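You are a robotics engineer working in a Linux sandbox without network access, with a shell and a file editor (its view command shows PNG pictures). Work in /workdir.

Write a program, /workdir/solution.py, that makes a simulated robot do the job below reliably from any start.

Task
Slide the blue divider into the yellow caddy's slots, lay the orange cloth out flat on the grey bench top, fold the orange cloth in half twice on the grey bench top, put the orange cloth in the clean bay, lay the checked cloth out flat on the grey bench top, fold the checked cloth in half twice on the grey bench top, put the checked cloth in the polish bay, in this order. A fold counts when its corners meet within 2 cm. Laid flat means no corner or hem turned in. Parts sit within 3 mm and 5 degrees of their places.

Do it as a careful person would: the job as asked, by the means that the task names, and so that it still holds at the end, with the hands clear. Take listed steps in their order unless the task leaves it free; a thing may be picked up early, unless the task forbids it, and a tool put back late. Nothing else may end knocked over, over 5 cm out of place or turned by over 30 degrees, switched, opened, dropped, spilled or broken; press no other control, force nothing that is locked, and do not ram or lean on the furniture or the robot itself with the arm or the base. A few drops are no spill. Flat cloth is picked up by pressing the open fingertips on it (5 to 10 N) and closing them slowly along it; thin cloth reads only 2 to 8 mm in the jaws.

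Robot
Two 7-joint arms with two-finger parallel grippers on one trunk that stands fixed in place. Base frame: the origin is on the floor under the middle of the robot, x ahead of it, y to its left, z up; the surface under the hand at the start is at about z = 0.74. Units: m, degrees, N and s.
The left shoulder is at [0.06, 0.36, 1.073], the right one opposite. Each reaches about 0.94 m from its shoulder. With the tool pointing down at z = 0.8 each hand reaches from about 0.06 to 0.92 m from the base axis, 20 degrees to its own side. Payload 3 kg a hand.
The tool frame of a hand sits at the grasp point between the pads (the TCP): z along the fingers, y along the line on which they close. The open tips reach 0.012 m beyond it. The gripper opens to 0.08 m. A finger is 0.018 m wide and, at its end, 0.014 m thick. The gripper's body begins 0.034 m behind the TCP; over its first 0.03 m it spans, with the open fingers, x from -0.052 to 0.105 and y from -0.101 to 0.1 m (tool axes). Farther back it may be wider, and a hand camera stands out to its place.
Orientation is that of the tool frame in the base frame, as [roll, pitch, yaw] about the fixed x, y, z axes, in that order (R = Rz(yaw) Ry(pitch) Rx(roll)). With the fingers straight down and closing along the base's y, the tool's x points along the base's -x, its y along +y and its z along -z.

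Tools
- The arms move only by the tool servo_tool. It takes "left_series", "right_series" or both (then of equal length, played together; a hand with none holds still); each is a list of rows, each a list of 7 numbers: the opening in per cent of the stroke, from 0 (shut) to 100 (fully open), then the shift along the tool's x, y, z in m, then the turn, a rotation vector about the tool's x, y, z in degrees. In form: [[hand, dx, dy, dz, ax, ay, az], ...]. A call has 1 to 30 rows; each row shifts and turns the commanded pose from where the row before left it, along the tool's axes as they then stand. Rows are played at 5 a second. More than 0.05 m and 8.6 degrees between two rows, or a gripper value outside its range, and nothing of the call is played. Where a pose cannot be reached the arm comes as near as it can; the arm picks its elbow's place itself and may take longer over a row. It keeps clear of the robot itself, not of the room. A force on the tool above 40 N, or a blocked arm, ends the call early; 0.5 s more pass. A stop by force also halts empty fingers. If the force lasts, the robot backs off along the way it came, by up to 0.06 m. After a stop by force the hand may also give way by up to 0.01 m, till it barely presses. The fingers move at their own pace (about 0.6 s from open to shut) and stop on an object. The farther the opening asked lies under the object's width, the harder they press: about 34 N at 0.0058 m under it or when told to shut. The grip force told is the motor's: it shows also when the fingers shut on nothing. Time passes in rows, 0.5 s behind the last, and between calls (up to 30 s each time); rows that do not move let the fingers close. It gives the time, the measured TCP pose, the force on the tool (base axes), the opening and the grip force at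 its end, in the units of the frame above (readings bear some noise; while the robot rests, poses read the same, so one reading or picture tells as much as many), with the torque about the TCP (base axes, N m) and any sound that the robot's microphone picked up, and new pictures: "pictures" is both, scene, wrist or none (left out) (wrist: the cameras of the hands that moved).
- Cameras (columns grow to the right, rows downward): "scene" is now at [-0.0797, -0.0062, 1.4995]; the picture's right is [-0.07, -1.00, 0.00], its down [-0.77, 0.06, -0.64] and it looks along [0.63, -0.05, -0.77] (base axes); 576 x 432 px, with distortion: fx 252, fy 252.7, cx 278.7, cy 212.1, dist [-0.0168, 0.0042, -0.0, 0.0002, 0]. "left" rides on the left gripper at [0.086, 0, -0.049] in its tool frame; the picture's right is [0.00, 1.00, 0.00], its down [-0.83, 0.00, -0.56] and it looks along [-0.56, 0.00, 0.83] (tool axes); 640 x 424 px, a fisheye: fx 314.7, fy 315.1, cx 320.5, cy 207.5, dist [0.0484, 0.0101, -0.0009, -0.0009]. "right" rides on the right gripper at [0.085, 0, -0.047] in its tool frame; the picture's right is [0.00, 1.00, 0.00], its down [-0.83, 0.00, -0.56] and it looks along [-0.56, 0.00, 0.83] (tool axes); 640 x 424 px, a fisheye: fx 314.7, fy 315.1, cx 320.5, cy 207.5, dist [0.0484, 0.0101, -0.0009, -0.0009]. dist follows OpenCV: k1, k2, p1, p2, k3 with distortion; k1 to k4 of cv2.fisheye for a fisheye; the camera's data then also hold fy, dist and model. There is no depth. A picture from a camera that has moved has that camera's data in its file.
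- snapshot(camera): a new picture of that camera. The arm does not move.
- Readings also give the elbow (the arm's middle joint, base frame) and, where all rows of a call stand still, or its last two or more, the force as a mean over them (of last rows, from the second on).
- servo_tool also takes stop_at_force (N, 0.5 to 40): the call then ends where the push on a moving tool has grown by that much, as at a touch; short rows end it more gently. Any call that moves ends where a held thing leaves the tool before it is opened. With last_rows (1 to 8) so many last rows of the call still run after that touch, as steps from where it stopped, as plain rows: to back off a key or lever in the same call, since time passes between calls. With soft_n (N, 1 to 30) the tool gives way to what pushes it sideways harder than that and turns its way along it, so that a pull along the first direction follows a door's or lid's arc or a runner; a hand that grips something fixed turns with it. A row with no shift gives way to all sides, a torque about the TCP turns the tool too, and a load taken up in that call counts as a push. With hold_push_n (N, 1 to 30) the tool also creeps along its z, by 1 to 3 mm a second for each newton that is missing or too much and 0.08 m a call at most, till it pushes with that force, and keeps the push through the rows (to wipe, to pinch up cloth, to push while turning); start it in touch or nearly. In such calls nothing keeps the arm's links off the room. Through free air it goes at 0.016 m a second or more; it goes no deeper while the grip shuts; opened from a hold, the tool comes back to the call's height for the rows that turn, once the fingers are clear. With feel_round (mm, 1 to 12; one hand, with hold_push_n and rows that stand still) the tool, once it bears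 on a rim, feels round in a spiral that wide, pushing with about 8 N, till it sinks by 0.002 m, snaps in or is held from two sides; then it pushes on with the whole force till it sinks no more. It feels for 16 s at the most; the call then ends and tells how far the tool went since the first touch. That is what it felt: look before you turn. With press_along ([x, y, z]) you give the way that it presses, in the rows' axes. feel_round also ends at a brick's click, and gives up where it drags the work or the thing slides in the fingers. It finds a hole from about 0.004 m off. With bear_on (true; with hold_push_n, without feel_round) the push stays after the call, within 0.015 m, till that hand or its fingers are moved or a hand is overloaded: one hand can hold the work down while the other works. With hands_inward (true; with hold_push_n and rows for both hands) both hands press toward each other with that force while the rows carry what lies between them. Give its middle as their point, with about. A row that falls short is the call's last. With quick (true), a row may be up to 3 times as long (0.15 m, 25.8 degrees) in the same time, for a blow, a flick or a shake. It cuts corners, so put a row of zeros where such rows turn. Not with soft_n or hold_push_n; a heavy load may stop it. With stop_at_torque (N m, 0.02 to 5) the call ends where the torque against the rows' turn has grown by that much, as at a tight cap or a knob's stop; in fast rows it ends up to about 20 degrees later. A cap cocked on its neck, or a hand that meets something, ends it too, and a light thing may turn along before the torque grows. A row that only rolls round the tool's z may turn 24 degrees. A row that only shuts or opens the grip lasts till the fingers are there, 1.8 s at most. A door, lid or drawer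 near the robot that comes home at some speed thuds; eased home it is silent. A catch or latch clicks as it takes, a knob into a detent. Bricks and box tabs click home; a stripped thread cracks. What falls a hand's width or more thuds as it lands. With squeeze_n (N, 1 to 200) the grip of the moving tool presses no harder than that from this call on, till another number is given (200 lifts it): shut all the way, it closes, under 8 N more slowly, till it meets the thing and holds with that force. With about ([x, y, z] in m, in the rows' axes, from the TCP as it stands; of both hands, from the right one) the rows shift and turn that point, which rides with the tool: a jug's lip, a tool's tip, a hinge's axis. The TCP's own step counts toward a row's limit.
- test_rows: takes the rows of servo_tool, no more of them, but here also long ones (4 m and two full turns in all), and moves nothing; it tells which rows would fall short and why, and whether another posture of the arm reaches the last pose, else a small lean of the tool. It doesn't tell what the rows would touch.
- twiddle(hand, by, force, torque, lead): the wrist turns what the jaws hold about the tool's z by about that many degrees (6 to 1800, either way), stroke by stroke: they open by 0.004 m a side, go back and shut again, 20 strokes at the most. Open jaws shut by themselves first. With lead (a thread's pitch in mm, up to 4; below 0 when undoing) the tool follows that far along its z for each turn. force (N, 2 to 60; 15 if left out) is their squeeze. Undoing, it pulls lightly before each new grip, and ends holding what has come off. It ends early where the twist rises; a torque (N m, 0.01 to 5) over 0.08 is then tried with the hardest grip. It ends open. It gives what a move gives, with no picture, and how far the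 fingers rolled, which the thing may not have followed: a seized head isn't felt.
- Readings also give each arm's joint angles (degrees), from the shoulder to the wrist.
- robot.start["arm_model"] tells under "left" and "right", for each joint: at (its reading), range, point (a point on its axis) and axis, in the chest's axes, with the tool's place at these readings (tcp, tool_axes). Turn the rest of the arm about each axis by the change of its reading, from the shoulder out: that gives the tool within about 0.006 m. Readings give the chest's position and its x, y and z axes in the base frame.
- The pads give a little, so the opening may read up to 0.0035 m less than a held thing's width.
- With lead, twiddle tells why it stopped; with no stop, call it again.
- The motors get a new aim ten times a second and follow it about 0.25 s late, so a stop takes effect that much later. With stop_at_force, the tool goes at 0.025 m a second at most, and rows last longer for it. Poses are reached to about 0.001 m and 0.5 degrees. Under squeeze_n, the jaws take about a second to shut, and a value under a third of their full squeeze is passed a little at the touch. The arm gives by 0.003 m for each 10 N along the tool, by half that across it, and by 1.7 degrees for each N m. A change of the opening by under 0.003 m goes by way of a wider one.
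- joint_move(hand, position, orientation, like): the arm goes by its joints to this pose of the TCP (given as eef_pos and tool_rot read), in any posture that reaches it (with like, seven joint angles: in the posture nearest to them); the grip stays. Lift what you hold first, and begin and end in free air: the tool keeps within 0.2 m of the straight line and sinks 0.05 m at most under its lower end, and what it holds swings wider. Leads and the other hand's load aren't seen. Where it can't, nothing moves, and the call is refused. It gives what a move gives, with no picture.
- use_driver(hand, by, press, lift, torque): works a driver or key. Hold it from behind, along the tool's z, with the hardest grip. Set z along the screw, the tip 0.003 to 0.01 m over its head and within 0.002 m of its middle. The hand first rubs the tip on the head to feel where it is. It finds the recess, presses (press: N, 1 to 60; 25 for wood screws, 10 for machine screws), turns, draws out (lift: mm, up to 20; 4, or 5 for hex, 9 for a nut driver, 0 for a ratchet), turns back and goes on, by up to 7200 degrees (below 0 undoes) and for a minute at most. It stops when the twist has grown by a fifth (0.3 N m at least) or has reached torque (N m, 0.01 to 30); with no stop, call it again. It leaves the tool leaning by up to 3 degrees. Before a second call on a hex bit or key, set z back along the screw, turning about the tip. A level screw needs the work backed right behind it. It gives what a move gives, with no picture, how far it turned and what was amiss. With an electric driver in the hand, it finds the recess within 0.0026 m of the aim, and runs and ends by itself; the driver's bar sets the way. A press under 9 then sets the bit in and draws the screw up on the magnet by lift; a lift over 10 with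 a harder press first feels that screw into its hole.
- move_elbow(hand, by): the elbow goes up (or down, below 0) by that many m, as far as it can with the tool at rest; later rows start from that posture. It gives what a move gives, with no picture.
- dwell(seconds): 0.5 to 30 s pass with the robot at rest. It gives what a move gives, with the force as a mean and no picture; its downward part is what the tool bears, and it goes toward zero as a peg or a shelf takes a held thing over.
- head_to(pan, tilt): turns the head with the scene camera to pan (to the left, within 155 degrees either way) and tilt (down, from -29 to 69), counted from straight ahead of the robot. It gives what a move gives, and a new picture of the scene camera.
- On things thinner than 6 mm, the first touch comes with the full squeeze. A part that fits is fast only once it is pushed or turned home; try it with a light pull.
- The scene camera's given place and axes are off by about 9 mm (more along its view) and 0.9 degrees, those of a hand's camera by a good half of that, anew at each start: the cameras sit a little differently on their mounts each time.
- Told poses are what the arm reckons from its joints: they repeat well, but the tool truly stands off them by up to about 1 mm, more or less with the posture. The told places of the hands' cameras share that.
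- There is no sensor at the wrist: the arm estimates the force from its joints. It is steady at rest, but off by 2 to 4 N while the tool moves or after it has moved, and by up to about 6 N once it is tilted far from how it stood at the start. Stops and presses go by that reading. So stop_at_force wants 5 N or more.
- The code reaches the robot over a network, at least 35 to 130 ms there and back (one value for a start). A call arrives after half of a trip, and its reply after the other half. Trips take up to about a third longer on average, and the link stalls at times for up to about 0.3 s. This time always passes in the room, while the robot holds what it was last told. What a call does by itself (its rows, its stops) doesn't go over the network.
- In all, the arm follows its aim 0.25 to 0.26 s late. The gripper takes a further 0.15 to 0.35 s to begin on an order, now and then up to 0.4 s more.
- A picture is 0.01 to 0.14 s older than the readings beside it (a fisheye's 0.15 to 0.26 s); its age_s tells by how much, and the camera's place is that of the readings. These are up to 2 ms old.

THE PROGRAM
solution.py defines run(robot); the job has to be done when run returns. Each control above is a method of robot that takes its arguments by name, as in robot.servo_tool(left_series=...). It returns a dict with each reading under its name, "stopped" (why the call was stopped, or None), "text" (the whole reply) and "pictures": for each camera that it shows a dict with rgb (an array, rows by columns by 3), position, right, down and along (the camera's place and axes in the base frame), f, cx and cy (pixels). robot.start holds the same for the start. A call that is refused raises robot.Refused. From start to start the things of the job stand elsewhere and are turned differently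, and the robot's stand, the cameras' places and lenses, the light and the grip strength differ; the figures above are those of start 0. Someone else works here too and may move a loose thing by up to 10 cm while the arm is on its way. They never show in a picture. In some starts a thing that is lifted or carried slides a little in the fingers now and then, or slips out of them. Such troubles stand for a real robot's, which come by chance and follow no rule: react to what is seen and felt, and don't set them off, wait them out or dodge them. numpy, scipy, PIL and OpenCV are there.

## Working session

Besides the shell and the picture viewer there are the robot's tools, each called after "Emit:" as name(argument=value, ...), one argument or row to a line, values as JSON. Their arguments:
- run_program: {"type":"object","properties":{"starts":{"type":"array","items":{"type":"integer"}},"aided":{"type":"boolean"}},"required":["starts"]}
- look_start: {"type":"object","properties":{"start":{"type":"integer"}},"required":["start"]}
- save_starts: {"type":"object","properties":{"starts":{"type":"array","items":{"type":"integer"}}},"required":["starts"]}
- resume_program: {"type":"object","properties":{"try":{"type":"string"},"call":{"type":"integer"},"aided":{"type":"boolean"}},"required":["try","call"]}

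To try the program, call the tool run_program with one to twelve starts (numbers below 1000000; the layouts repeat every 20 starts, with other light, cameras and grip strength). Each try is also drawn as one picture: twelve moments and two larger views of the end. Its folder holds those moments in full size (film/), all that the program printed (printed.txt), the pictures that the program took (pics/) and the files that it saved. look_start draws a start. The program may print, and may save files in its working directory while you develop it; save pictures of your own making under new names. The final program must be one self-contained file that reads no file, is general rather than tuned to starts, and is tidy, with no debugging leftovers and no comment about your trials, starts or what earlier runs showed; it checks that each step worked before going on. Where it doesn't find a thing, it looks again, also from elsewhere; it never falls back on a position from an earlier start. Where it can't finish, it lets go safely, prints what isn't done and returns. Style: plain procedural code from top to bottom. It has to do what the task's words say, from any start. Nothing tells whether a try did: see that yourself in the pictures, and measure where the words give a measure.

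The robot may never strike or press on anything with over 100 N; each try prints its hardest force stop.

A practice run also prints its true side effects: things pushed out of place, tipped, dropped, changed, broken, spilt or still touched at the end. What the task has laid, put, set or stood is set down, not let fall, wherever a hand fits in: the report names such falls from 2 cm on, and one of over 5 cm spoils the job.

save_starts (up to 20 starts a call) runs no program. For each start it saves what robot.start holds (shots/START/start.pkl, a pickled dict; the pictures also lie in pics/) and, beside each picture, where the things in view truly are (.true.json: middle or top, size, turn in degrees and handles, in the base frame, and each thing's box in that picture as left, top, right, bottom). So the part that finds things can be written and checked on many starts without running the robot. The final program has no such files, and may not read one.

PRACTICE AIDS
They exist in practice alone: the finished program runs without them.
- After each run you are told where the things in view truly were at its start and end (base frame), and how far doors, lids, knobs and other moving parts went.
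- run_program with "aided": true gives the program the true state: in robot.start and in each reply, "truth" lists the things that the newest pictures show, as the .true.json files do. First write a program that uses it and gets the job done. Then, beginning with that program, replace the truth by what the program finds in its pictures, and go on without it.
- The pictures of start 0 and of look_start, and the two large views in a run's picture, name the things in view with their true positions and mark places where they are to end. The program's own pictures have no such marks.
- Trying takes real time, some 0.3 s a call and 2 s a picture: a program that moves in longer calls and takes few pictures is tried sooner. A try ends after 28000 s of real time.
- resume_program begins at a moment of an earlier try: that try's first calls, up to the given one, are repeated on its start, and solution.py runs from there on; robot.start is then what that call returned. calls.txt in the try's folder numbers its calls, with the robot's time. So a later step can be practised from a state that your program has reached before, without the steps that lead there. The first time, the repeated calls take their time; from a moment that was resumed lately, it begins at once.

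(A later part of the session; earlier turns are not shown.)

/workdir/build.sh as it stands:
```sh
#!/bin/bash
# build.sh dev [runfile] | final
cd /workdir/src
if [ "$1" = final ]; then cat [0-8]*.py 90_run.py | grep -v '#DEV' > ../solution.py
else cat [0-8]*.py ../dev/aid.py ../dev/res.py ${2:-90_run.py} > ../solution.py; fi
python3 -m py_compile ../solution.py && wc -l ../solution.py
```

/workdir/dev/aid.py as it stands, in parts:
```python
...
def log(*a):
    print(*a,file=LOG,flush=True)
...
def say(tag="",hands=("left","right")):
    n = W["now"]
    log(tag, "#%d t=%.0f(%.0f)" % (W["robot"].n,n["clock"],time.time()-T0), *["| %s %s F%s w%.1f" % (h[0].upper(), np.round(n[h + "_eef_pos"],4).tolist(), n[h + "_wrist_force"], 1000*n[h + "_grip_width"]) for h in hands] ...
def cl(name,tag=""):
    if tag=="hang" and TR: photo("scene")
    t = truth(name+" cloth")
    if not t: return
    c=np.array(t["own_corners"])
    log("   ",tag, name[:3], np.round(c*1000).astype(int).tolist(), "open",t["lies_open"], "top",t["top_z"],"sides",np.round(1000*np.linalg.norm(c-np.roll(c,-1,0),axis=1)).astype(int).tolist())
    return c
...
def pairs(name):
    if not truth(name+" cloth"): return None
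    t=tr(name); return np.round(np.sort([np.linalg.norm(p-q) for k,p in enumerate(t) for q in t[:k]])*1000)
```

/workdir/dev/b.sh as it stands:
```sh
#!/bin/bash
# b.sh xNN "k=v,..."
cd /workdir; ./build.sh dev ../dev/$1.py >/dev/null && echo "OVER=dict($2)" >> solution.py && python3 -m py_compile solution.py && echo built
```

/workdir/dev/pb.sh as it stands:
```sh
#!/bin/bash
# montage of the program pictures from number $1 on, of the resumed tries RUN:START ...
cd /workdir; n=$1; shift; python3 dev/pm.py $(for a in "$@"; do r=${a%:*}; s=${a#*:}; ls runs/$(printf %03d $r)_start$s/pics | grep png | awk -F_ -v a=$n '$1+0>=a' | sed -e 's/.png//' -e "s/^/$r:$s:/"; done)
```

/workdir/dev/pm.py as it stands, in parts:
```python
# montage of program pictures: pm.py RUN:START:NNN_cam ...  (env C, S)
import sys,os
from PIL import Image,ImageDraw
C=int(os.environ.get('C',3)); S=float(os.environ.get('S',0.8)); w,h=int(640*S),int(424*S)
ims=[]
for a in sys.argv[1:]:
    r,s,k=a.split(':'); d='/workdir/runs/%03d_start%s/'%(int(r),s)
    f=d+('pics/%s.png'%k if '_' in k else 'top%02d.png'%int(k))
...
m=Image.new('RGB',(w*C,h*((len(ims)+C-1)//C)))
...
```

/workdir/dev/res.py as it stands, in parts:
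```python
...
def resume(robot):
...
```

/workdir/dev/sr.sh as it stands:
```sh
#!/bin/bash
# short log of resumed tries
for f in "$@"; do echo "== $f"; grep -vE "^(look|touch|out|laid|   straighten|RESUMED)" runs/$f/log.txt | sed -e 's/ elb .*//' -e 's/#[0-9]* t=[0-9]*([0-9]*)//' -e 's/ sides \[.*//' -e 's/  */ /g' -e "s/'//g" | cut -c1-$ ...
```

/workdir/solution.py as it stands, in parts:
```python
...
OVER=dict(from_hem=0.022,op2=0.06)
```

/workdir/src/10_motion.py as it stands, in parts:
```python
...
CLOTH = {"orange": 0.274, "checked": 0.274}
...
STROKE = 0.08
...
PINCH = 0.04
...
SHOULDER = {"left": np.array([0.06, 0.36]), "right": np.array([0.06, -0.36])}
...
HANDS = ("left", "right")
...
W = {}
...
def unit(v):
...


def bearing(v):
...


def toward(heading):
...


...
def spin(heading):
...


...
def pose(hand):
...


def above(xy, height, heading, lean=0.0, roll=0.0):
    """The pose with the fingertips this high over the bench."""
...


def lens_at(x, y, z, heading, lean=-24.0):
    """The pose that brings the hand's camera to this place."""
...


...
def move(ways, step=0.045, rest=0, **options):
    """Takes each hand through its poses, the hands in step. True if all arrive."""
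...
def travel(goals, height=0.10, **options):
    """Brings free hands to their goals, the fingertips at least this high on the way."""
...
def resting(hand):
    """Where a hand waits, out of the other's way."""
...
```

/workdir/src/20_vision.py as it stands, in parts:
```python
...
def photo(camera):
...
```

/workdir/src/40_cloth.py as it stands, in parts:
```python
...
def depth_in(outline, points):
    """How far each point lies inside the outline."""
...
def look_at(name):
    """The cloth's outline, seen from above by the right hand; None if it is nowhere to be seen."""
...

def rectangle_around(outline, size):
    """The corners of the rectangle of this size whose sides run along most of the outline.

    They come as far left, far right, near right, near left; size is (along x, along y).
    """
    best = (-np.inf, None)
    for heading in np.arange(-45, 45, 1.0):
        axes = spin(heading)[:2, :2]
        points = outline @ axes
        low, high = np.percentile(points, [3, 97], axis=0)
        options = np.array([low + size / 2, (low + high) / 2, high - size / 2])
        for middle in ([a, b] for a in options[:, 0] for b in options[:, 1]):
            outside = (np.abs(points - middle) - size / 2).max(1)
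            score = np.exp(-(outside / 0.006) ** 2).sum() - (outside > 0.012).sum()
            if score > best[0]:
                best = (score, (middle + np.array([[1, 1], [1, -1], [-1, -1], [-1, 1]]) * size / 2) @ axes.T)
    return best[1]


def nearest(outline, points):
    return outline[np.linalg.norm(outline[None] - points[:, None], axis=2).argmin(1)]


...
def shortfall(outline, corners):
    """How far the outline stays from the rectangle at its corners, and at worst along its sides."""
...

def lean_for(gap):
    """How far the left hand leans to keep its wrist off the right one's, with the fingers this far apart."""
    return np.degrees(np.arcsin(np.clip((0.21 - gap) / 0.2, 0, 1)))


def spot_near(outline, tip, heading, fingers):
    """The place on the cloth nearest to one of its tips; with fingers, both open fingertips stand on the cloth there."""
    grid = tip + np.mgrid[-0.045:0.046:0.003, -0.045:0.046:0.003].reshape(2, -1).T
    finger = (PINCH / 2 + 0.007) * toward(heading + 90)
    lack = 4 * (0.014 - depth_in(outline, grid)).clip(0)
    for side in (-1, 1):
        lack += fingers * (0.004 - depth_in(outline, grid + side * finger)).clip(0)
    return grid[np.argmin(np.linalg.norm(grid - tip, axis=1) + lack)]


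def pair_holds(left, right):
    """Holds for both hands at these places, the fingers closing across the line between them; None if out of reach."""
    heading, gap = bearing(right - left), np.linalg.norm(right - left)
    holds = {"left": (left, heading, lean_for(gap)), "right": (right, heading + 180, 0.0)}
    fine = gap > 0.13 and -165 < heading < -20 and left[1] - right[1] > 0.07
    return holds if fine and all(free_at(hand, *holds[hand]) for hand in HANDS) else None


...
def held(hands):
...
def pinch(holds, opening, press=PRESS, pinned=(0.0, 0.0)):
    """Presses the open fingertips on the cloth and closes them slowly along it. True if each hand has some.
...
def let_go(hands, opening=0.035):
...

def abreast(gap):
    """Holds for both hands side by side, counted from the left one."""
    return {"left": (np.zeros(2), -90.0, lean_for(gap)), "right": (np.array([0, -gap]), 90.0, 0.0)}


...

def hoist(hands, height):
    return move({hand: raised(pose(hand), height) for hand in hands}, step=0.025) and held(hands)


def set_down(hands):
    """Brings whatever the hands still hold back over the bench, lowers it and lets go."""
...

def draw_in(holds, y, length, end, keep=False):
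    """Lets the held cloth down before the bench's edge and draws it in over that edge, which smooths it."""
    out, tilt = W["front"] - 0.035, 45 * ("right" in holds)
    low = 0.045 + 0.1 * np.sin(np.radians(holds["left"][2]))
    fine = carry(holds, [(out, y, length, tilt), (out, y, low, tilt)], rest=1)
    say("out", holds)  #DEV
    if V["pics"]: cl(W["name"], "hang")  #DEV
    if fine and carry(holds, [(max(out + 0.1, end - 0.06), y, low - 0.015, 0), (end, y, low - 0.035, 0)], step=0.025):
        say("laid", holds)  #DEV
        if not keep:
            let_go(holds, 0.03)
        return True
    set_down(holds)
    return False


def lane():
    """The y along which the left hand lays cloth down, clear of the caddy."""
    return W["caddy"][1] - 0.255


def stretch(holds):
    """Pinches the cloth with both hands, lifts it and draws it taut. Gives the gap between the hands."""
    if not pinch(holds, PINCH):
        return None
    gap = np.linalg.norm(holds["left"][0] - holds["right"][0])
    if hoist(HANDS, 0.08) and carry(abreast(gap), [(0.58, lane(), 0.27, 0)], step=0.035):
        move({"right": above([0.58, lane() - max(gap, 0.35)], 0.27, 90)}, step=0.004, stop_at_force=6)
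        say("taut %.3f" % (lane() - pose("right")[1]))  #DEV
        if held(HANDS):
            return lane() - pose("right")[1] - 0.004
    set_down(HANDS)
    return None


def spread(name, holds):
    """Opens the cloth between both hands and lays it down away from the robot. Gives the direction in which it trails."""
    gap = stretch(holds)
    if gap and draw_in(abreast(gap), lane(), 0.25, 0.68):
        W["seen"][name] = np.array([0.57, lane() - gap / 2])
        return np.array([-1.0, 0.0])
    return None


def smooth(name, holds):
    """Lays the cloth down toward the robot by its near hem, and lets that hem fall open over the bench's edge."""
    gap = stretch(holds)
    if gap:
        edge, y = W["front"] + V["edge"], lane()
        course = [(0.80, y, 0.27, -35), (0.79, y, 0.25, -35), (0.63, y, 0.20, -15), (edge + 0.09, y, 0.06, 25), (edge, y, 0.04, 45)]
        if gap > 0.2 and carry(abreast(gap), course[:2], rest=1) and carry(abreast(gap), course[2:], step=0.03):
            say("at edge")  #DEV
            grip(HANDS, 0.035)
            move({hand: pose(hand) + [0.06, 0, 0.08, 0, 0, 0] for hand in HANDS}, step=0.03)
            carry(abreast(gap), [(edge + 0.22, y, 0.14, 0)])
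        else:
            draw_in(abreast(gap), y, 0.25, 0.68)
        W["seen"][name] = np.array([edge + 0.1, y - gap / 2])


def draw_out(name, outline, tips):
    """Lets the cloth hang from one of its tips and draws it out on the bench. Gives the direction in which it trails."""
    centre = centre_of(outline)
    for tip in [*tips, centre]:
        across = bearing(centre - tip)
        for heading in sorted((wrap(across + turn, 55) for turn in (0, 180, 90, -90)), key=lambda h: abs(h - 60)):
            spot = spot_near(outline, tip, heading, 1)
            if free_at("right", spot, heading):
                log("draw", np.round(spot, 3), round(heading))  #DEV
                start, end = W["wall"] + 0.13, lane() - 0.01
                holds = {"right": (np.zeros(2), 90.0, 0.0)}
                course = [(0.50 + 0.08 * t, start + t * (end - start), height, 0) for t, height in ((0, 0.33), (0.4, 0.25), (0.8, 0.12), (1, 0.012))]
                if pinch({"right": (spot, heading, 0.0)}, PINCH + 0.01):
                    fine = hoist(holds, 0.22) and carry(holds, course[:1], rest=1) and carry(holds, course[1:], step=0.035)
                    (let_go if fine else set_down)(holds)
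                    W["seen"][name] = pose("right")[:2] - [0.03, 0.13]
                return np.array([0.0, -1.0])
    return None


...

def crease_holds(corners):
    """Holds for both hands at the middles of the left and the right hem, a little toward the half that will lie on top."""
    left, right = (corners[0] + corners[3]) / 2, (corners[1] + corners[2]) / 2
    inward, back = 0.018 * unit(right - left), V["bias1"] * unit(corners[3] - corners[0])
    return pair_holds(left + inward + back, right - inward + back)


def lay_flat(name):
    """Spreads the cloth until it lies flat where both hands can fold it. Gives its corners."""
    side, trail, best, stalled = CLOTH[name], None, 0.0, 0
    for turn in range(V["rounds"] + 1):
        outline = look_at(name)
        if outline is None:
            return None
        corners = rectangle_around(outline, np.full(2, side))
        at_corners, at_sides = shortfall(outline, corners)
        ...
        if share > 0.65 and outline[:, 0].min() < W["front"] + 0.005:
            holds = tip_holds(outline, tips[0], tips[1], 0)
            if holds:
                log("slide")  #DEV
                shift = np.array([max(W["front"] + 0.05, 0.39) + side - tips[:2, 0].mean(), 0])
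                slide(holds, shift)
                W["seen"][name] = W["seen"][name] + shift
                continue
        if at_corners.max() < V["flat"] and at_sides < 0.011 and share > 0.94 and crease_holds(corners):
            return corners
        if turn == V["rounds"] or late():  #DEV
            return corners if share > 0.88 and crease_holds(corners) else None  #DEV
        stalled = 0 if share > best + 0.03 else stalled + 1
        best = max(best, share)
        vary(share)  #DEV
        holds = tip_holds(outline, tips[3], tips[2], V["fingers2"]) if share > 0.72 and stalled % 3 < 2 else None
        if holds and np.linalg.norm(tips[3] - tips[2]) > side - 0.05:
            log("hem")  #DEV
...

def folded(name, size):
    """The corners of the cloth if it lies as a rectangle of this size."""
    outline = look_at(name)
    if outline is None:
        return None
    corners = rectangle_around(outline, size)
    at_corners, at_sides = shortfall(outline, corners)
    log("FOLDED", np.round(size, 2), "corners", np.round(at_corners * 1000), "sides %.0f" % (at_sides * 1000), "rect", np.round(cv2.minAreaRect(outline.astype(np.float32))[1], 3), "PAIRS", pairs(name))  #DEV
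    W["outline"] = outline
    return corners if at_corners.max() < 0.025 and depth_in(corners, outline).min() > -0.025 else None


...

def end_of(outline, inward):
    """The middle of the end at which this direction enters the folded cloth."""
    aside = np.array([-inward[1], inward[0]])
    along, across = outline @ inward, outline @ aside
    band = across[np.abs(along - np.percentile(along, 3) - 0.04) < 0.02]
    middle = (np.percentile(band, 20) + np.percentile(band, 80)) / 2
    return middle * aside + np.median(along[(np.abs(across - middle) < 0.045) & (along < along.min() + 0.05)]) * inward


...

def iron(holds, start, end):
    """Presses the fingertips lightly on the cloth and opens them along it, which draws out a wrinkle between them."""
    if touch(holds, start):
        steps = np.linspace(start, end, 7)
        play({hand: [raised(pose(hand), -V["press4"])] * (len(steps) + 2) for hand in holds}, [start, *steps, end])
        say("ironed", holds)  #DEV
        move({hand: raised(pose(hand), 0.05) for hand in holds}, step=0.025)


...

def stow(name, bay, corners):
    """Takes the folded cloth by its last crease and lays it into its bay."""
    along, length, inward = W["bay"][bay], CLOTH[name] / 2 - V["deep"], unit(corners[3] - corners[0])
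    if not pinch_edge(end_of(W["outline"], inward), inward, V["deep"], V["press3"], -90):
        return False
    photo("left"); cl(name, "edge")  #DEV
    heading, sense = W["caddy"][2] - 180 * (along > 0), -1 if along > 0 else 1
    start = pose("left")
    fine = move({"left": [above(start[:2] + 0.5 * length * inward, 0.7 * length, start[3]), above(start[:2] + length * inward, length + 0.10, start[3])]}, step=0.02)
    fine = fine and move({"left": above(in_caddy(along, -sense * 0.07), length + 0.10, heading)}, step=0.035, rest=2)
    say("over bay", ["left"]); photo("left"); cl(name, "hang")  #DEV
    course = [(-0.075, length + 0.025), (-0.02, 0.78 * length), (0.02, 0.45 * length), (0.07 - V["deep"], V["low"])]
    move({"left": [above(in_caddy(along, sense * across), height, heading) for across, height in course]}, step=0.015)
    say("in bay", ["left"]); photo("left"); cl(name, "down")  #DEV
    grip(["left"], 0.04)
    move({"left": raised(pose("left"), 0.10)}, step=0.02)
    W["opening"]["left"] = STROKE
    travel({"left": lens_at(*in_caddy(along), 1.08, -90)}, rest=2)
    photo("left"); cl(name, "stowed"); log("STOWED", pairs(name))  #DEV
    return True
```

Emit:
resume_program(
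  try="012_start0",
  call=119,
  aided=true,
)

```text
start 0: the program ran to its end; ended at 266 s after 14 calls; force stops 0; side effects: none; picture: runs/022_start0/film.png
truly, at the start (base frame, m): blue divider middle [0.489, 0.421, 0.78], turned -70.0 degrees; orange cloth middle [0.412, -0.271, 0.758], its own corners [[0.389, -0.289, 0.741], [0.35, -0.206, 0.741], [0.438, -0.183, 0.741], [0.485, -0.351, 0.741]], 30% lying open; grey bench top top [0.645, 0.295, 0.74], turned 90.0 degrees; clean bay top [0.57, 0.25, 0.744], turned -180.0 degrees; checked cloth middle [0.638, -0.255, 0.757], its own corners [[0.694, -0.303, 0.744], [0.683, -0.192, 0.743], [0.63, -0.143, 0.744], [0.603, -0.316, 0.745]], 27% lying open; polish bay top [0.38, 0.25, 0.744], turned -180.0 degrees; yellow wiper caddy middle [0.475, 0.25, 0.767], turned -180.0 degrees; divider rest middle [0.489, 0.421, 0.751], turned -70.0 degrees
truly, at the end (base frame, m): blue divider middle [0.489, 0.421, 0.78], turned -70.0 degrees; orange cloth middle [0.395, 0.01, 0.745], its own corners [[0.313, 0.053, 0.742], [0.317, 0.047, 0.741], [0.31, 0.033, 0.743], [0.302, 0.03, 0.746]], 27% lying open; grey bench top top [0.645, 0.295, 0.74], turned 90.0 degrees; clean bay top [0.57, 0.25, 0.744], turned -180.0 degrees; checked cloth middle [0.771, -0.438, 0.759], its own corners [[0.738, -0.497, 0.741], [0.795, -0.463, 0.741], [0.767, -0.404, 0.741], [0.729, -0.39, 0.741]], 21% lying open; polish bay top [0.38, 0.25, 0.744], turned -180.0 degrees; yellow wiper caddy middle [0.475, 0.25, 0.767], turned -180.0 degrees; oil can middle [0.955, -0.429, 0.833], turned -110.0 degrees; hex key set middle [0.995, -0.24, 0.754], turned 102.0 degrees
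```

```bash
cd /workdir; dev/b.sh x16 'from_hem=0.022,op2=0.06'
```

```text
built
```

Emit:
resume_program(
  try="012_start0",
  call=119,
  aided=true,
)

```text
start 0: the program ran to its end; ended at 265 s after 14 calls; force stops 0; side effects: none; picture: runs/023_start0/film.png
truly, at the start (base frame, m): blue divider middle [0.489, 0.421, 0.78], turned -70.0 degrees; orange cloth middle [0.412, -0.271, 0.758], its own corners [[0.389, -0.289, 0.741], [0.35, -0.206, 0.741], [0.438, -0.183, 0.741], [0.485, -0.351, 0.741]], 30% lying open; grey bench top top [0.645, 0.295, 0.74], turned 90.0 degrees; clean bay top [0.57, 0.25, 0.744], turned -180.0 degrees; checked cloth middle [0.638, -0.255, 0.757], its own corners [[0.694, -0.303, 0.744], [0.683, -0.192, 0.743], [0.63, -0.143, 0.744], [0.603, -0.316, 0.745]], 27% lying open; polish bay top [0.38, 0.25, 0.744], turned -180.0 degrees; yellow wiper caddy middle [0.475, 0.25, 0.767], turned -180.0 degrees; divider rest middle [0.489, 0.421, 0.751], turned -70.0 degrees
truly, at the end (base frame, m): blue divider middle [0.489, 0.421, 0.78], turned -70.0 degrees; orange cloth middle [0.406, -0.044, 0.749], its own corners [[0.371, 0.029, 0.743], [0.388, -0.014, 0.741], [0.368, 0.044, 0.746], [0.349, 0.021, 0.743]], 27% lying open; grey bench top top [0.645, 0.295, 0.74], turned 90.0 degrees; clean bay top [0.57, 0.25, 0.744], turned -180.0 degrees; checked cloth middle [0.771, -0.438, 0.759], its own corners [[0.738, -0.497, 0.741], [0.795, -0.463, 0.741], [0.767, -0.404, 0.741], [0.729, -0.39, 0.741]], 21% lying open; polish bay top [0.38, 0.25, 0.744], turned -180.0 degrees; yellow wiper caddy middle [0.475, 0.25, 0.767], turned -180.0 degrees; oil can middle [0.955, -0.429, 0.833], turned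 -110.0 degrees; hex key set middle [0.995, -0.24, 0.754], turned 102.0 degrees
```

```bash
cd /workdir; N=200 dev/sr.sh 022_start0 023_start0 | grep -v "FOLDED\|seen"; C=3 S=0.6 dev/pb.sh 153 22:0 23:0
```

```text
== 022_start0
VARIANT {from_hem: 0.122}
pinch | L [0.4517, -0.1239, 0.7541] F[0.0, -0.5, 5.0] w3.2
 gathered ora [[344, -256, 743], [341, 9, 745], [344, 9, 741], [344, -259, 741]] open 0.47 top 0.76
 up ora [[389, -129, 780], [401, -106, 777], [398, -120, 773], [393, -129, 769]] open 0.11 top 0.942
 end ora [[313, 53, 742], [317, 47, 741], [310, 33, 743], [302, 30, 746]] open 0.27 top 0.762
PAIRS [ 7. 9. 16. 20. 23. 26.]
== 023_start0
VARIANT {from_hem: 0.022, op2: 0.06}
pinch | L [0.3517, -0.125, 0.7545] F[-0.4, 1.1, 8.3] w3.5
 gathered ora [[317, -228, 743], [313, -24, 746], [315, -19, 741], [316, -241, 742]] open 0.44 top 0.769
 up ora [[311, -161, 832], [320, -93, 827], [296, -138, 829], [315, -148, 811]] open 0.11 top 0.954
 end ora [[371, 29, 743], [388, -14, 741], [368, 44, 746], [349, 21, 743]] open 0.27 top 0.766
PAIRS [16. 23. 30. 46. 52. 62.]
```

View /workdir/view/m.png

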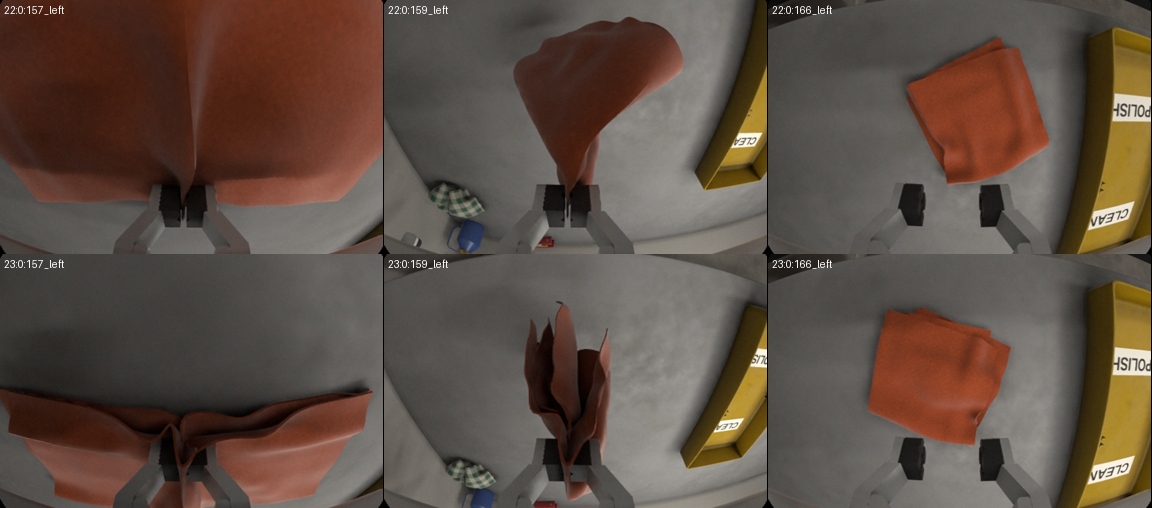

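```bash
cd /workdir
cat > dev/x17.py <<'E'
V = dict(pics=False, stride=0.005)
def st(x,y,height,gap,h,l,r,tilt=0):
    p=np.array([x,y]); return {"left":above(p,height,h,l,-tilt),"right":above(p+gap*toward(h),height,h+180,r,tilt)}
def run(robot):
    name=resume(robot); W["opening"].update(left=0.05,right=0.05)
    for x,y,h in ((0.47,-0.04,-58),(0.50,-0.05,-90),(0.47,-0.12,-45)):
      for l,r in ((16,16),(22,16),(22,22)):
        ok=move(st(x,y,0.12,0.17,h,l,r))
        ok2=move(st(x,y,0.12,0.08,h,l,r),step=0.01)
        log("TEST",x,y,h,l,r,ok,ok2,"gap %.3f"%np.linalg.norm(pose("left")[:2]-pose("right")[:2]),np.round(pose("left"),3),np.round(pose("right"),3),W["now"]["text"].split("\n")[0][:300])
    move(st(0.5,-0.02,0.15,0.17,-90,18,18))
    for tilt in (0,30,45):
      for x in (0.35,0.21):
        ok=move(st(x,-0.02,0.13,0.115,-90,18,18,tilt)); say("OUT %s %s %s"%(tilt,x,ok))
      move(st(0.5,-0.02,0.15,0.17,-90,18,18))
E
dev/b.sh x17 ''
```

```text
built
```

Emit:
resume_program(
  try="012_start0",
  call=119,
  aided=false,
)

```text
start 0: the program ran to its end; ended at 293 s after 28 calls; force stops 0; side effects: none; picture: runs/024_start0/film.png
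truly, at the start (base frame, m): blue divider middle [0.489, 0.421, 0.78], turned -70.0 degrees; orange cloth middle [0.412, -0.271, 0.758], its own corners [[0.389, -0.289, 0.741], [0.35, -0.206, 0.741], [0.438, -0.183, 0.741], [0.485, -0.351, 0.741]], 30% lying open; grey bench top top [0.645, 0.295, 0.74], turned 90.0 degrees; clean bay top [0.57, 0.25, 0.744], turned -180.0 degrees; checked cloth middle [0.638, -0.255, 0.757], its own corners [[0.694, -0.303, 0.744], [0.683, -0.192, 0.743], [0.63, -0.143, 0.744], [0.603, -0.316, 0.745]], 27% lying open; polish bay top [0.38, 0.25, 0.744], turned -180.0 degrees; yellow wiper caddy middle [0.475, 0.25, 0.767], turned -180.0 degrees; divider rest middle [0.489, 0.421, 0.751], turned -70.0 degrees
truly, at the end (base frame, m): blue divider middle [0.489, 0.421, 0.78], turned -70.0 degrees; orange cloth middle [0.392, -0.123, 0.742], its own corners [[0.329, -0.26, 0.743], [0.327, 0.013, 0.745], [0.33, 0.014, 0.741], [0.329, -0.263, 0.741]], 51% lying open; grey bench top top [0.645, 0.295, 0.74], turned 90.0 degrees; clean bay top [0.57, 0.25, 0.744], turned -180.0 degrees; checked cloth middle [0.771, -0.438, 0.759], its own corners [[0.738, -0.497, 0.741], [0.795, -0.463, 0.741], [0.767, -0.404, 0.741], [0.729, -0.39, 0.741]], 21% lying open; polish bay top [0.38, 0.25, 0.744], turned -180.0 degrees; yellow wiper caddy middle [0.475, 0.25, 0.767], turned -180.0 degrees
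```

```bash
cd /workdir; cut -c1-420 runs/024_start0/log.txt | sed 's/  */ /g'
```

```text
RESUMED 012:0:13
TEST 0.47 -0.04 -58 16 16 True True gap 0.080 [ 4.70e-01 -4.00e-02 8.72e-01 -5.81e+01 1.60e+01 3.00e-01] [ 5.120e-01 -1.080e-01 8.730e-01 1.217e+02 1.570e+01 -0.000e+00] clock: 242.0
TEST 0.47 -0.04 -58 22 16 True True gap 0.080 [ 4.70e-01 -4.00e-02 8.72e-01 -5.81e+01 2.18e+01 2.00e-01] [ 5.130e-01 -1.080e-01 8.710e-01 1.221e+02 1.580e+01 2.000e-01] clock: 245.4
TEST 0.47 -0.04 -58 22 22 True True gap 0.079 [ 4.72e-01 -4.00e-02 8.72e-01 -5.80e+01 2.23e+01 -1.00e-01] [ 5.130e-01 -1.080e-01 8.710e-01 1.216e+02 2.190e+01 0.000e+00] clock: 248.8
TEST 0.5 -0.05 -90 16 16 True True gap 0.079 [ 5.00e-01 -5.00e-02 8.72e-01 -8.98e+01 1.59e+01 -1.00e-01] [ 0.5 -0.129 0.871 90. 16.1 0. ] clock: 253.2
TEST 0.5 -0.05 -90 22 16 True True gap 0.079 [ 5.00e-01 -5.10e-02 8.71e-01 -9.04e+01 2.19e+01 2.00e-01] [ 0.5 -0.13 0.872 90.2 15.8 0. ] clock: 257.0
TEST 0.5 -0.05 -90 22 22 True True gap 0.079 [ 5.00e-01 -5.10e-02 8.72e-01 -8.99e+01 2.19e+01 2.00e-01] [ 0.5 -0.13 0.871 89.8 21.9 0.2 ] clock: 260.6
TEST 0.47 -0.12 -45 16 16 True True gap 0.080 [ 0.47 -0.12 0.871 -45.2 15.7 -0.3 ] [ 0.526 -0.177 0.872 135. 16.1 -0.2 ] clock: 266.7
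TEST 0.47 -0.12 -45 22 16 True True gap 0.080 [ 0.47 -0.12 0.872 -44.9 22. 0.1 ] [ 0.526 -0.176 0.872 135. 15.9 -0.2 ] clock: 270.3
TEST 0.47 -0.12 -45 22 22 True True gap 0.079 [ 0.47 -0.12 0.872 -44.9 22. 0.1 ] [ 0.526 -0.176 0.872 135. 21.9 0.4 ] clock: 274.1
OUT 0 0.35 True #20 t=278(37) | L [0.3502, -0.0188, 0.8812] F[0.3, -0.5, 0.6] w50.0 | R [0.3503, -0.1352, 0.8823] F[-0.5, -1.3, -1.8] w49.7 elb 0.26 [-14, -15, 56, 163, 65, 28, -107]
 SHORT [[0.034, 0.0, 0.001, 0.3, 0.0, 0.0], [0.046, 0.0, 0.001, 0.1, 0.4, 0.2]] stops so far: 2, the hardest at 40 N
OUT 0 0.21 False #21 t=280(38) | L [0.244, -0.0199, 0.8813] F[-0.1, -1.3, 0.3] w50.0 | R [0.2564, -0.1348, 0.8827] F[0.0, 0.5, 0.8] w49.7 elb 0.30 [-9, -53, 73, 174, 90, 58, -104]
OUT 30 0.35 True #23 t=284(43) | L [0.3507, -0.0195, 0.8814] F[-1.1, 0.3, 0.3] w50.0 | R [0.3511, -0.1347, 0.882] F[0.7, 1.1, -0.7] w49.7 elb 0.38 [-68, -32, 94, 144, 59, 79, -112]
OUT 30 0.21 True #24 t=286(44) | L [0.2104, -0.0199, 0.8821] F[-1.4, -0.4, -1.0] w50.0 | R [0.2101, -0.1358, 0.8816] F[0.1, -1.1, 0.0] w49.7 elb 0.34 [-26, -43, 71, 166, 70, 81, -108]
OUT 45 0.35 True #26 t=290(48) | L [0.3504, -0.0199, 0.8818] F[-0.5, -0.7, -0.4] w50.0 | R [0.3495, -0.135, 0.8802] F[1.5, -0.5, -0.6] w49.7 elb 0.39 [-85, -34, 108, 135, 52, 92, -112]
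OUT 45 0.21 True #27 t=291(50) | L [0.2098, -0.0197, 0.8813] F[-0.3, 0.4, 0.0] w50.0 | R [0.2104, -0.135, 0.8824] F[1.1, 0.2, 0.5] w49.7 elb 0.34 [-44, -28, 81, 158, 58, 85, -108]
```

```bash
cd /workdir
cp src/40_cloth.py dev/old5_40_cloth.py; python3 - <<'E'
s=open('src/40_cloth.py').read()
def sub(a,b,new):
    global s
    i=s.index(a); j=s.index(b,i) if b else len(s); s=s[:i]+new+s[j:]
sub('def rectangle_around(','def nearest(','''def rectangle_around(outline, size, ahead=0.0):
    """The corners of the rectangle of this size whose sides run along most of the outline.

    Seen roughly along the heading ahead, they come as far left, far right, near right, near left; size is (along, across).
    """
    best = (-np.inf, None)
    for heading in ahead + np.arange(-45, 45, 1.0):
        axes = spin(heading)[:2, :2]
        points = outline @ axes
        low, high = np.percentile(points, [3, 97], axis=0)
        options = np.array([low + size / 2, (low + high) / 2, high - size / 2])
        for middle in ([a, b] for a in options[:, 0] for b in options[:, 1]):
            outside = (np.abs(points - middle) - size / 2).max(1)
            score = np.exp(-(outside / 0.006) ** 2).sum() - (outside > 0.012).sum()
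            if score > best[0]:
                best = (score, (middle + np.array([[1, 1], [1, -1], [-1, -1], [-1, 1]]) * size / 2) @ axes.T)
    return best[1]


def trued(outline, corners):
    """The corners at which the outline's sides meet, each side taken as a straight line near the rectangle's."""
    lines = []
    for a, b in zip(corners, np.roll(corners, -1, 0)):
        p, q = (np.median(nearest(outline, a + np.linspace(*part, 15)[:, None] * (b - a)), axis=0) for part in ((0.08, 0.45), (0.55, 0.92)))
        lines.append(np.cross([*p, 1], [*q, 1]))
    meets = np.cross(np.roll(lines, 1, 0), lines)
    return meets[:, :2] / meets[:, 2:]


''')
sub('def lean_for(','def spot_near(','''def leans(gap):
    """How far the left and the right hand lean apart to keep their wrists clear, with the fingers this far apart."""
    both = max(0.205 - gap, 0) / 0.2
    left = max(both / 2, min(both, 0.26))
    return np.degrees(np.arcsin([left, both - left]))


''')
sub('    holds = {"left": (left, heading, lean_for(gap))','    return holds if fine','''    holds = {"left": (left, heading, leans(gap)[0]), "right": (right, heading + 180, leans(gap)[1])}
    fine = gap > 0.09 and -160 < heading < -35 - 90 * np.clip(-right[1] - 0.1, 0, 0.3)
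''')
sub('def abreast(','def hoist(','''def abreast(gap, x, y, height, tilt=0.0, heading=-90.0):
    """Poses for both hands side by side, the left one at x, y; with tilt the fingers point toward the robot."""
    return {"left": above([x, y], height, heading, leans(gap)[0], -tilt),
            "right": above([x, y] + gap * toward(heading), height, heading + 180, leans(gap)[1], tilt)}


def carry(gap, course, **options):
    """Takes both hands side by side through a course. True if they still hold the cloth."""
    return move({hand: [abreast(gap, *stop)[hand] for stop in course] for hand in HANDS}, **options) and held(HANDS)


''')
sub('def draw_in(','def lane(','''def draw_in(gap, length, course):
    """Lets the held cloth down before the bench's edge and draws it in over that edge, which smooths it."""
    out, y, lean = W["front"] - 0.035, lane(), leans(gap)[0]
    fine = carry(gap, [(out, y, length, 45 - 0.8 * lean), (out, y, 0.045 + 0.0006 * lean, 45 - 0.8 * lean)], rest=1)
    say("out")  #DEV
    if V["pics"]: cl(W["name"], "hang")  #DEV
    if fine and carry(gap, course, step=0.025):
        say("laid")  #DEV
        let_go(HANDS, 0.03)
        return True
    set_down(HANDS)
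    return False


''')
s=s.replace('carry(abreast(gap), [(0.58, lane(), 0.27, 0)], step=0.035)','carry(gap, [(0.58, lane(), 0.27)], step=0.035)')
s=s.replace('draw_in(abreast(gap), lane(), 0.25, 0.68)','draw_in(gap, 0.25, [(0.62, lane(), 0.03), (0.68, lane(), 0.01)])')
s=s.replace('draw_in(abreast(gap), y, 0.25, 0.68)','draw_in(gap, 0.25, [(0.62, y, 0.03), (0.68, y, 0.01)])')
s=s.replace('carry(abreast(gap), ','carry(gap, ')
sub('                holds = {"right": (np.zeros(2), 90.0, 0.0)}','                    W["seen"][name] = pose("right")','''                course = [above([0.50 + 0.08 * t, start + t * (end - start)], height, 90) for t, height in ((0, 0.33), (0.4, 0.25), (0.8, 0.12), (1, 0.012))]
                if pinch({"right": (spot, heading, 0.0)}, PINCH + 0.01):
                    fine = hoist(["right"], 0.22) and move({"right": course[0]}, rest=1) and move({"right": course[1:]}, step=0.035)
                    (let_go if fine else set_down)(["right"])
''')
sub('def crease_holds(','def lay_flat(','''def crease_holds(corners, insets=(0.018, 0.018)):
    """Holds for both hands at the middles of the left and the right side, a little toward the half that will lie on top."""
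    left, right = (corners[0] + corners[3]) / 2, (corners[1] + corners[2]) / 2
    inward, back = unit(right - left), V["bias1"] * unit(corners[3] - corners[0])
    return pair_holds(left + insets[0] * inward + back, right - insets[1] * inward + back)


''')
s=s.replace('''and crease_holds(corners):
            return corners''','''and crease_holds(corners):
            return trued(outline, corners)''')
sub('def folded(','def end_of(','''def folded(name, size, ahead):
    """The corners of the cloth if it lies as a rectangle of this size."""
    outline = look_at(name)
    if outline is None:
        return None
    corners = rectangle_around(outline, size, ahead)
    at_corners, at_sides = shortfall(outline, corners)
    q = trued(outline, corners)  #DEV
    log("FOLDED", np.round(size, 2), "corners", np.round(at_corners * 1000), "sides %.0f" % (at_sides * 1000), "quad", np.round(1000 * np.linalg.norm(q - np.roll(q, -1, 0), axis=1)), "PAIRS", pairs(name))  #DEV
    W["outline"] = outline
    return trued(outline, corners) if at_corners.max() < 0.025 and depth_in(corners, outline).min() > -0.025 else None


def lift_crease(name, holds, opening):
    """Pinches the cloth along its middle and lifts it, so that it hangs in two halves. Gives the gap between the hands."""
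    if holds and pinch(holds, opening):
        photo("left"); cl(name, "gathered")  #DEV
        if hoist(HANDS, CLOTH[name] / 2):
            return np.linalg.norm(holds["left"][0] - holds["right"][0])
        set_down(HANDS)
    return None


def fold_first(name, corners):
    """Halves the flat cloth and leaves it aslant, so that both hands reach across it. Gives its corners."""
    side, gap = CLOTH[name], lift_crease(name, crease_holds(corners), V["op1"])
    if gap:
        pivot = np.array([max(W["front"] + 0.10, 0.39), lane() - gap - 0.02])
        course = [(*(pivot + (gap + 0.02) * toward(90 - turn)), height, 0, -90 - turn) for turn, height in ((0, 0.025), (17, 0.015), (34, 0.012), (50, 0.01))]
        if draw_in(gap, side / 2, course):
            W["seen"][name] = pivot + [0.08, 0.13]
            return folded(name, np.array([side, side / 2]), 40)
    return None


def fold_second(name, corners):
    """Halves the cloth again, across its first crease. Gives its corners."""
    side, gap = CLOTH[name], lift_crease(name, crease_holds(corners, (V["hem_in"], V["crease_in"])), V["op2"])
    if gap:
        end = max(W["front"] + 0.17, 0.45)
        if draw_in(gap, side / 2, [(end - 0.06, lane(), 0.03), (end, lane(), V["low2"])]):
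            W["seen"][name] = np.array([end - 0.05, lane() - gap / 2])
            return folded(name, np.full(2, side / 2), 0)
    return None


''')
sub('def iron(','def stow(','')
open('src/40_cloth.py','w').write(s)
E
grep -n "lean_for\|abreast(gap)" src/40_cloth.py; grep -E "^(look|state)" runs/012_start0/log.txt | tail -8 | cut -c1-150; cat dev/mkres.py; grep -E "^(look|state)" runs/012_start11/log.txt | tail -6 | cut -c1-150;  grep -E "^(look|state)" runs/012_start7/log.txt | tail -6 | cut -c1-150;  grep -E "^(look|state)" runs/012_start1/log.txt | tail -6 | cut -c1-150
```

```text
look10 #95 t=189(522) elb 0.23 [29, -3, 14, 112, -17, 88, -44]
state orange 7 share 0.87 corners [10.  4. 40. 46.] sides 37 true [ 8.  2. 37. 51.] open 0.89
look11 #101 t=201(543) elb 0.26 [26, 9, 12, 97, -21, 89, -48]
state orange 8 share 0.87 corners [11.  4. 40. 44.] sides 37 true [ 9.  4. 35. 48.] open 0.88
look12 #107 t=215(570) elb 0.26 [29, 9, 9, 98, -20, 89, -49]
state orange 9 share 0.98 corners [8. 4. 5. 5.] sides 4 true [5. 1. 0. 3.] open 1.0
look13 #119 t=237(635) elb 0.24 [32, -2, 11, 110, -17, 88, -43]
look14 #131 t=259(704) elb 0.29 [38, 13, 14, 91, -18, 95, -36]
# embeds W of earlier looks (RUN:START:LOOK) so that resumed tries can go on
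import sys,pickle,numpy as np,re
out={}
for a in sys.argv[1:]:
    r,s,k=a.split(':'); d='/workdir/runs/%03d_start%s/'%(int(r),s)
    D=pickle.load(open(d+'top%02d.pkl'%int(k),'rb')); w=D['W']
    t=float([l for l in open(d+'calls.txt') if l.split()[0]==str(D['call'])][0].split()[1])
    out[t]=dict(name=D['name'],front=float(w['front']),wall=float(w['wall']),caddy=w['caddy'].tolist(),mount={c:m.tolist() for c,m in w['mount'].items()},seen=((D['outline'].min(0)+D['outline'].max(0))/2).tolist(),tag=a)
    print(a,'call',D['call'],t)
open('/workdir/dev/res.py','w').write('RES=%r\n'%out+'''
import random,os
RND=random.Random(os.urandom(8))
def resume(robot):
    robot=Spy(robot); r=RES[min(RES,key=lambda t:abs(t-robot.start["clock"]))]
    W.update(robot=robot, now=robot.start, opening={h:float(np.clip(robot.start[h+"_grip_width"],0,STROKE)) for h in HANDS}, seen={r["name"]:np.array(r["seen"])}, chance=np.random.default_rng(RND.randrange(10**6)),
             mount={c:np.array(m) for c,m in r["mount"].items()}, divider=(np.zeros(3), np.eye(3)),front=r["front"],wall=r["wall"],caddy=np.array(r["caddy"]),name=r["name"],bay=dict(clean=BAY,polish=-BAY))
    log("RESUMED",r["tag"]); return r["name"]
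''')
look15 #130 t=299(827) elb 0.23 [41, -2, 2, 110, -17, 88, -44]
state orange 12 share 0.83 corners [45. 38.  4.  4.] sides 46 true [44. 36.  4. 16.] open 0.88
look16 #136 t=312(848) elb 0.27 [42, 11, -5, 94, -18, 89, -51]
state orange 13 share 0.98 corners [ 6.  3. 10.  2.] sides 7 true [2. 4. 6. 1.] open 0.98
look17 #148 t=333(899) elb 0.24 [47, 0, -4, 109, -17, 88, -44]
look18 #162 t=361(980) elb 0.29 [34, 14, 18, 91, -18, 95, -35]
look13 #119 t=262(681) elb 0.26 [33, -8, 6, 118, -18, 85, -48]
state orange 10 share 0.89 corners [11.  2. 23. 25.] sides 24 true [ 8.  4. 27. 30.] open 0.92
look14 #125 t=276(706) elb 0.29 [36, 4, -3, 105, -20, 86, -53]
state orange 11 share 0.96 corners [11.  2. 10.  4.] sides 7 true [5. 3. 6. 2.] open 0.98
look15 #137 t=299(771) elb 0.26 [37, -7, 2, 117, -18, 86, -47]
look16 #149 t=323(840) elb 0.31 [41, 6, 7, 101, -16, 91, -40]
look10 #118 t=261(777) elb 0.23 [38, -2, 4, 111, -17, 88, -44]
state orange 7 share 0.83 corners [ 4.  6. 41. 42.] sides 44 true [ 4.  2. 37. 30.] open 0.87
look11 #124 t=273(798) elb 0.27 [40, 10, -3, 96, -19, 89, -51]
state orange 8 share 0.98 corners [ 2.  6.  6. 11.] sides 5 true [ 4.  1.  0. 10.] open 1.0
look12 #136 t=297(851) elb 0.23 [46, -1, -3, 110, -17, 88, -44]
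look13 #150 t=322(921) elb 0.29 [32, 13, 21, 92, -19, 95, -35]
```

```bash
cd /workdir; python3 - <<'E'
s=open('src/40_cloth.py').read()
s=s.replace("fine = gap > 0.09 and -160 < heading < -35 - 90 * np.clip(-right[1] - 0.1, 0, 0.3)","fine = gap > 0.09 and bearing(left - SHOULDER[\"left\"]) - 118 < heading < bearing(right - SHOULDER[\"right\"]) - 60")
s=s.replace("((0, 0.025), (17, 0.015), (34, 0.012), (50, 0.01))","((0, 0.025), (18, 0.015), (36, 0.012), (55, 0.01))").replace("np.array([side, side / 2]), 40)","np.array([side, side / 2]), 35)")
open('src/40_cloth.py','w').write(s)
E
python3 dev/mkres.py 12:0:12 12:0:13 12:11:18 12:11:16 12:1:11
cat > dev/x18.py <<'E'
V = dict(pics=True, stride=0.005,bias1=0.0015,op1=0.05,op2=0.055,hem_in=0.02,crease_in=0.014,low2=0.018)
def run(robot):
    name=resume(robot); W["opening"].update(left=STROKE,right=STROKE)
    V.update(OVER); log("VARIANT",OVER)
    corners=folded(name,np.full(2,0.274),0); log(np.round(corners,4).tolist())
    corners=fold_first(name,corners)
    if corners is not None:
        log(np.round(corners,4).tolist())
        corners=fold_second(name,corners)
    travel({"left": lens_at(*(W["seen"][name]-[0.04,0]), 0.96, 0),"right":resting("right")}, rest=2)
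    photo("left")
E
dev/b.sh x18 ''; cat > dev/fake3.py <<'E'
# dry run of a resumed experiment with synthetic outlines
import sys,os,pickle,glob,copy,inspect
exec(open('/workdir/dev/fake.py').read().split("def look_at")[0])
E
cat dev/fake.py
```

```text
12:0:12 call 107 215.1
12:0:13 call 119 236.8
12:11:18 call 162 361.4
12:11:16 call 136 311.8
12:1:11 call 124 273.4
built
# dry run against a kinematic stand-in with recorded pictures, to catch coding errors
import sys,os,pickle,glob,copy
os.chdir('/tmp'); src=open('/workdir/solution.py').read(); G={}; exec(compile(src,'solution.py','exec'),G)
import numpy as np; from scipy.spatial.transform import Rotation as R
start=pickle.load(open('/workdir/shots/4/start.pkl','rb'))
looks=[pickle.load(open(f,'rb')) for f in sorted(glob.glob('/workdir/runs/007_start4/top*.pkl'))]
class Robot:
    class Refused(Exception): pass
    def __init__(s): s.start=start; s.now={k:v for k,v in start.items() if k!='pictures'}; s.k=0
    def servo_tool(s,**kw):
        n=dict(s.now)
        for h in ('left','right'):
            rows=kw.get(h+'_series')
            if not rows: continue
            assert len(rows)<=30
            p=np.array(n[h+'_eef_pos']); r=R.from_euler('xyz',n[h+'_tool_rot'],degrees=True)
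            for row in rows:
                assert 0<=row[0]<=100 and np.linalg.norm(row[1:4])<=0.05 and np.linalg.norm(row[4:])<=8.6,row
                p=p+r.apply(row[1:4]); r=r*R.from_rotvec(row[4:],degrees=True)
            n[h+'_eef_pos']=p.tolist(); n[h+'_tool_rot']=r.as_euler('xyz',degrees=True).tolist(); n[h+'_grip_width']=max(0.003,rows[-1][0]*0.0008)
        n['clock']+=len(rows or kw['left_series'])*0.2+0.6; s.now=n; return n
    def joint_move(s,**kw): return s.now
    def snapshot(s,camera): return dict(pictures={camera:s.pic},truth=s.truth)
rb=Robot(); W=G['W']; seq=[int(a) for a in sys.argv[1:]]
def survey(): W.update({k:looks[0]['W'][k] for k in ('front','wall','caddy','mount')},bay=dict(clean=.095,polish=-.095)); return True
G['survey']=survey; G['fit_divider']=lambda:True; old=G['look_at']
def look_at(name):
    D=looks[seq.pop(0)-1] if seq else sys.exit('ran out of looks'); rb.pic=D['W']['picture']; rb.truth=[D['truth']]; return old(name)
G['look_at']=look_at
if 'V' in G: G['V'].update(flat=0.03); G['again']=lambda:True
G['run'](rb)
```

Emit:
resume_program(
  try="012_start0",
  call=107,
  aided=true,
)

```text
start 0: the program ran to its end; ended at 263 s after 25 calls; force stops 2, the hardest at 40 N; side effects: none; picture: runs/025_start0/film.png
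truly, at the start (base frame, m): blue divider middle [0.489, 0.421, 0.78], turned -70.0 degrees; orange cloth middle [0.412, -0.271, 0.758], its own corners [[0.389, -0.289, 0.741], [0.35, -0.206, 0.741], [0.438, -0.183, 0.741], [0.485, -0.351, 0.741]], 30% lying open; grey bench top top [0.645, 0.295, 0.74], turned 90.0 degrees; clean bay top [0.57, 0.25, 0.744], turned -180.0 degrees; checked cloth middle [0.638, -0.255, 0.757], its own corners [[0.694, -0.303, 0.744], [0.683, -0.192, 0.743], [0.63, -0.143, 0.744], [0.603, -0.316, 0.745]], 27% lying open; polish bay top [0.38, 0.25, 0.744], turned -180.0 degrees; yellow wiper caddy middle [0.475, 0.25, 0.767], turned -180.0 degrees; divider rest middle [0.489, 0.421, 0.751], turned -70.0 degrees
truly, at the end (base frame, m): blue divider middle [0.489, 0.421, 0.78], turned -70.0 degrees; orange cloth middle [0.474, -0.135, 0.745], its own corners [[0.344, -0.144, 0.742], [0.531, -0.013, 0.745], [0.533, -0.016, 0.741], [0.337, -0.16, 0.742]], 45% lying open; grey bench top top [0.645, 0.295, 0.74], turned 90.0 degrees; clean bay top [0.57, 0.25, 0.744], turned -180.0 degrees; checked cloth middle [0.771, -0.438, 0.759], its own corners [[0.738, -0.497, 0.741], [0.795, -0.463, 0.741], [0.767, -0.404, 0.741], [0.729, -0.39, 0.741]], 21% lying open; polish bay top [0.38, 0.25, 0.744], turned -180.0 degrees; yellow wiper caddy middle [0.475, 0.25, 0.767], turned -180.0 degrees
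```

```bash
cd /workdir; N=200 dev/sr.sh 025_start0;  grep -E "^(out|laid|look)" runs/025_start0/log.txt | cut -c1-220; ls runs/025_start0/pics | grep png | tr '\n' ' '
```

```text
== 025_start0
VARIANT {}
 seen ora [[395, -273, 741], [388, 0, 741], [662, 1, 747], [670, -268, 742]] open 1.0 top 0.748
FOLDED [0.27 0.27] corners [9. 4. 4. 6.] sides 4 quad [268. 275. 276. 271.] PAIRS [269. 273. 274. 275. 383. 389.]
[[0.6613, 0.005], [0.6695, -0.2631], [0.3946, -0.2753], [0.3903, 0.0007]]
pinch | L [0.5255, -0.0154, 0.7539] F[-0.4, 1.6, 6.9] w2.4 | R [0.5305, -0.2506, 0.7537] F[0.7, -1.3, 6.8] w2.4
 gathered ora [[415, -273, 741], [406, 1, 741], [643, 4, 747], [651, -271, 741]] open 0.87 top 0.756
 hang ora [[202, -260, 673], [202, 13, 671], [211, 10, 665], [213, -262, 664]] open 0.13 top 0.797
 seen ora [[323, -164, 743], [544, -3, 745], [546, -6, 741], [320, -166, 741]] open 0.52 top 0.75
FOLDED [0.27 0.14] corners [5. 2. 4. 4.] sides 4 quad [133. 273. 136. 279.] PAIRS [ 4. 5. 273. 273. 277. 277.]
[[0.5485, -0.0048], [0.6243, -0.1142], [0.4015, -0.2727], [0.3195, -0.1647]]
 STOP call 19 stopped in row 10 (left hand): the held thing left the tool; the commanded pose is now the measured one
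pinch | L [0.4456, -0.1034, 0.757] F[1.4, 0.5, 2.0] w13.2 | R [0.506, -0.1838, 0.7558] F[0.0, 1.3, 3.0] w13.5
 gathered ora [[342, -154, 743], [528, -15, 745], [530, -17, 741], [338, -157, 741]] open 0.44 top 0.76
 SHORT [[0.042, 0.033, 0.056, 48.3, 35.5, 0.2], [0.077, 0.106, 0.008, 38.1, 12.5, 0.5]] stops so far: 2, the hardest at 40 N
look01 #2 t=217(413) elb 0.26 [30, 7, 9, 100, -20, 89, -48]
out #8 t=233(451) | L [0.21, -0.0048, 0.7959] F[-1.7, -0.1, -1.0] w2.4 | R [0.2107, -0.2412, 0.796] F[1.0, 0.1, -0.8] w2.4 elb 0.23 [18, 8, 7, 164, 21, 52, -85]
laid #10 t=238(475) | L [0.5996, -0.1137, 0.7603] F[-1.4, 1.0, 1.2] w2.4 | R [0.4067, -0.2501, 0.7614] F[0.0, 0.4, 0.2] w2.4 elb 0.27 [31, 19, -6, 158, 30, 4, -40]
look02 #16 t=247(490) elb 0.24 [30, -1, 12, 109, -17, 88, -45]
135_right.png 137_right.png 142_left.png 145_scene.png 153_right.png 157_left.png 163_left.png 
```

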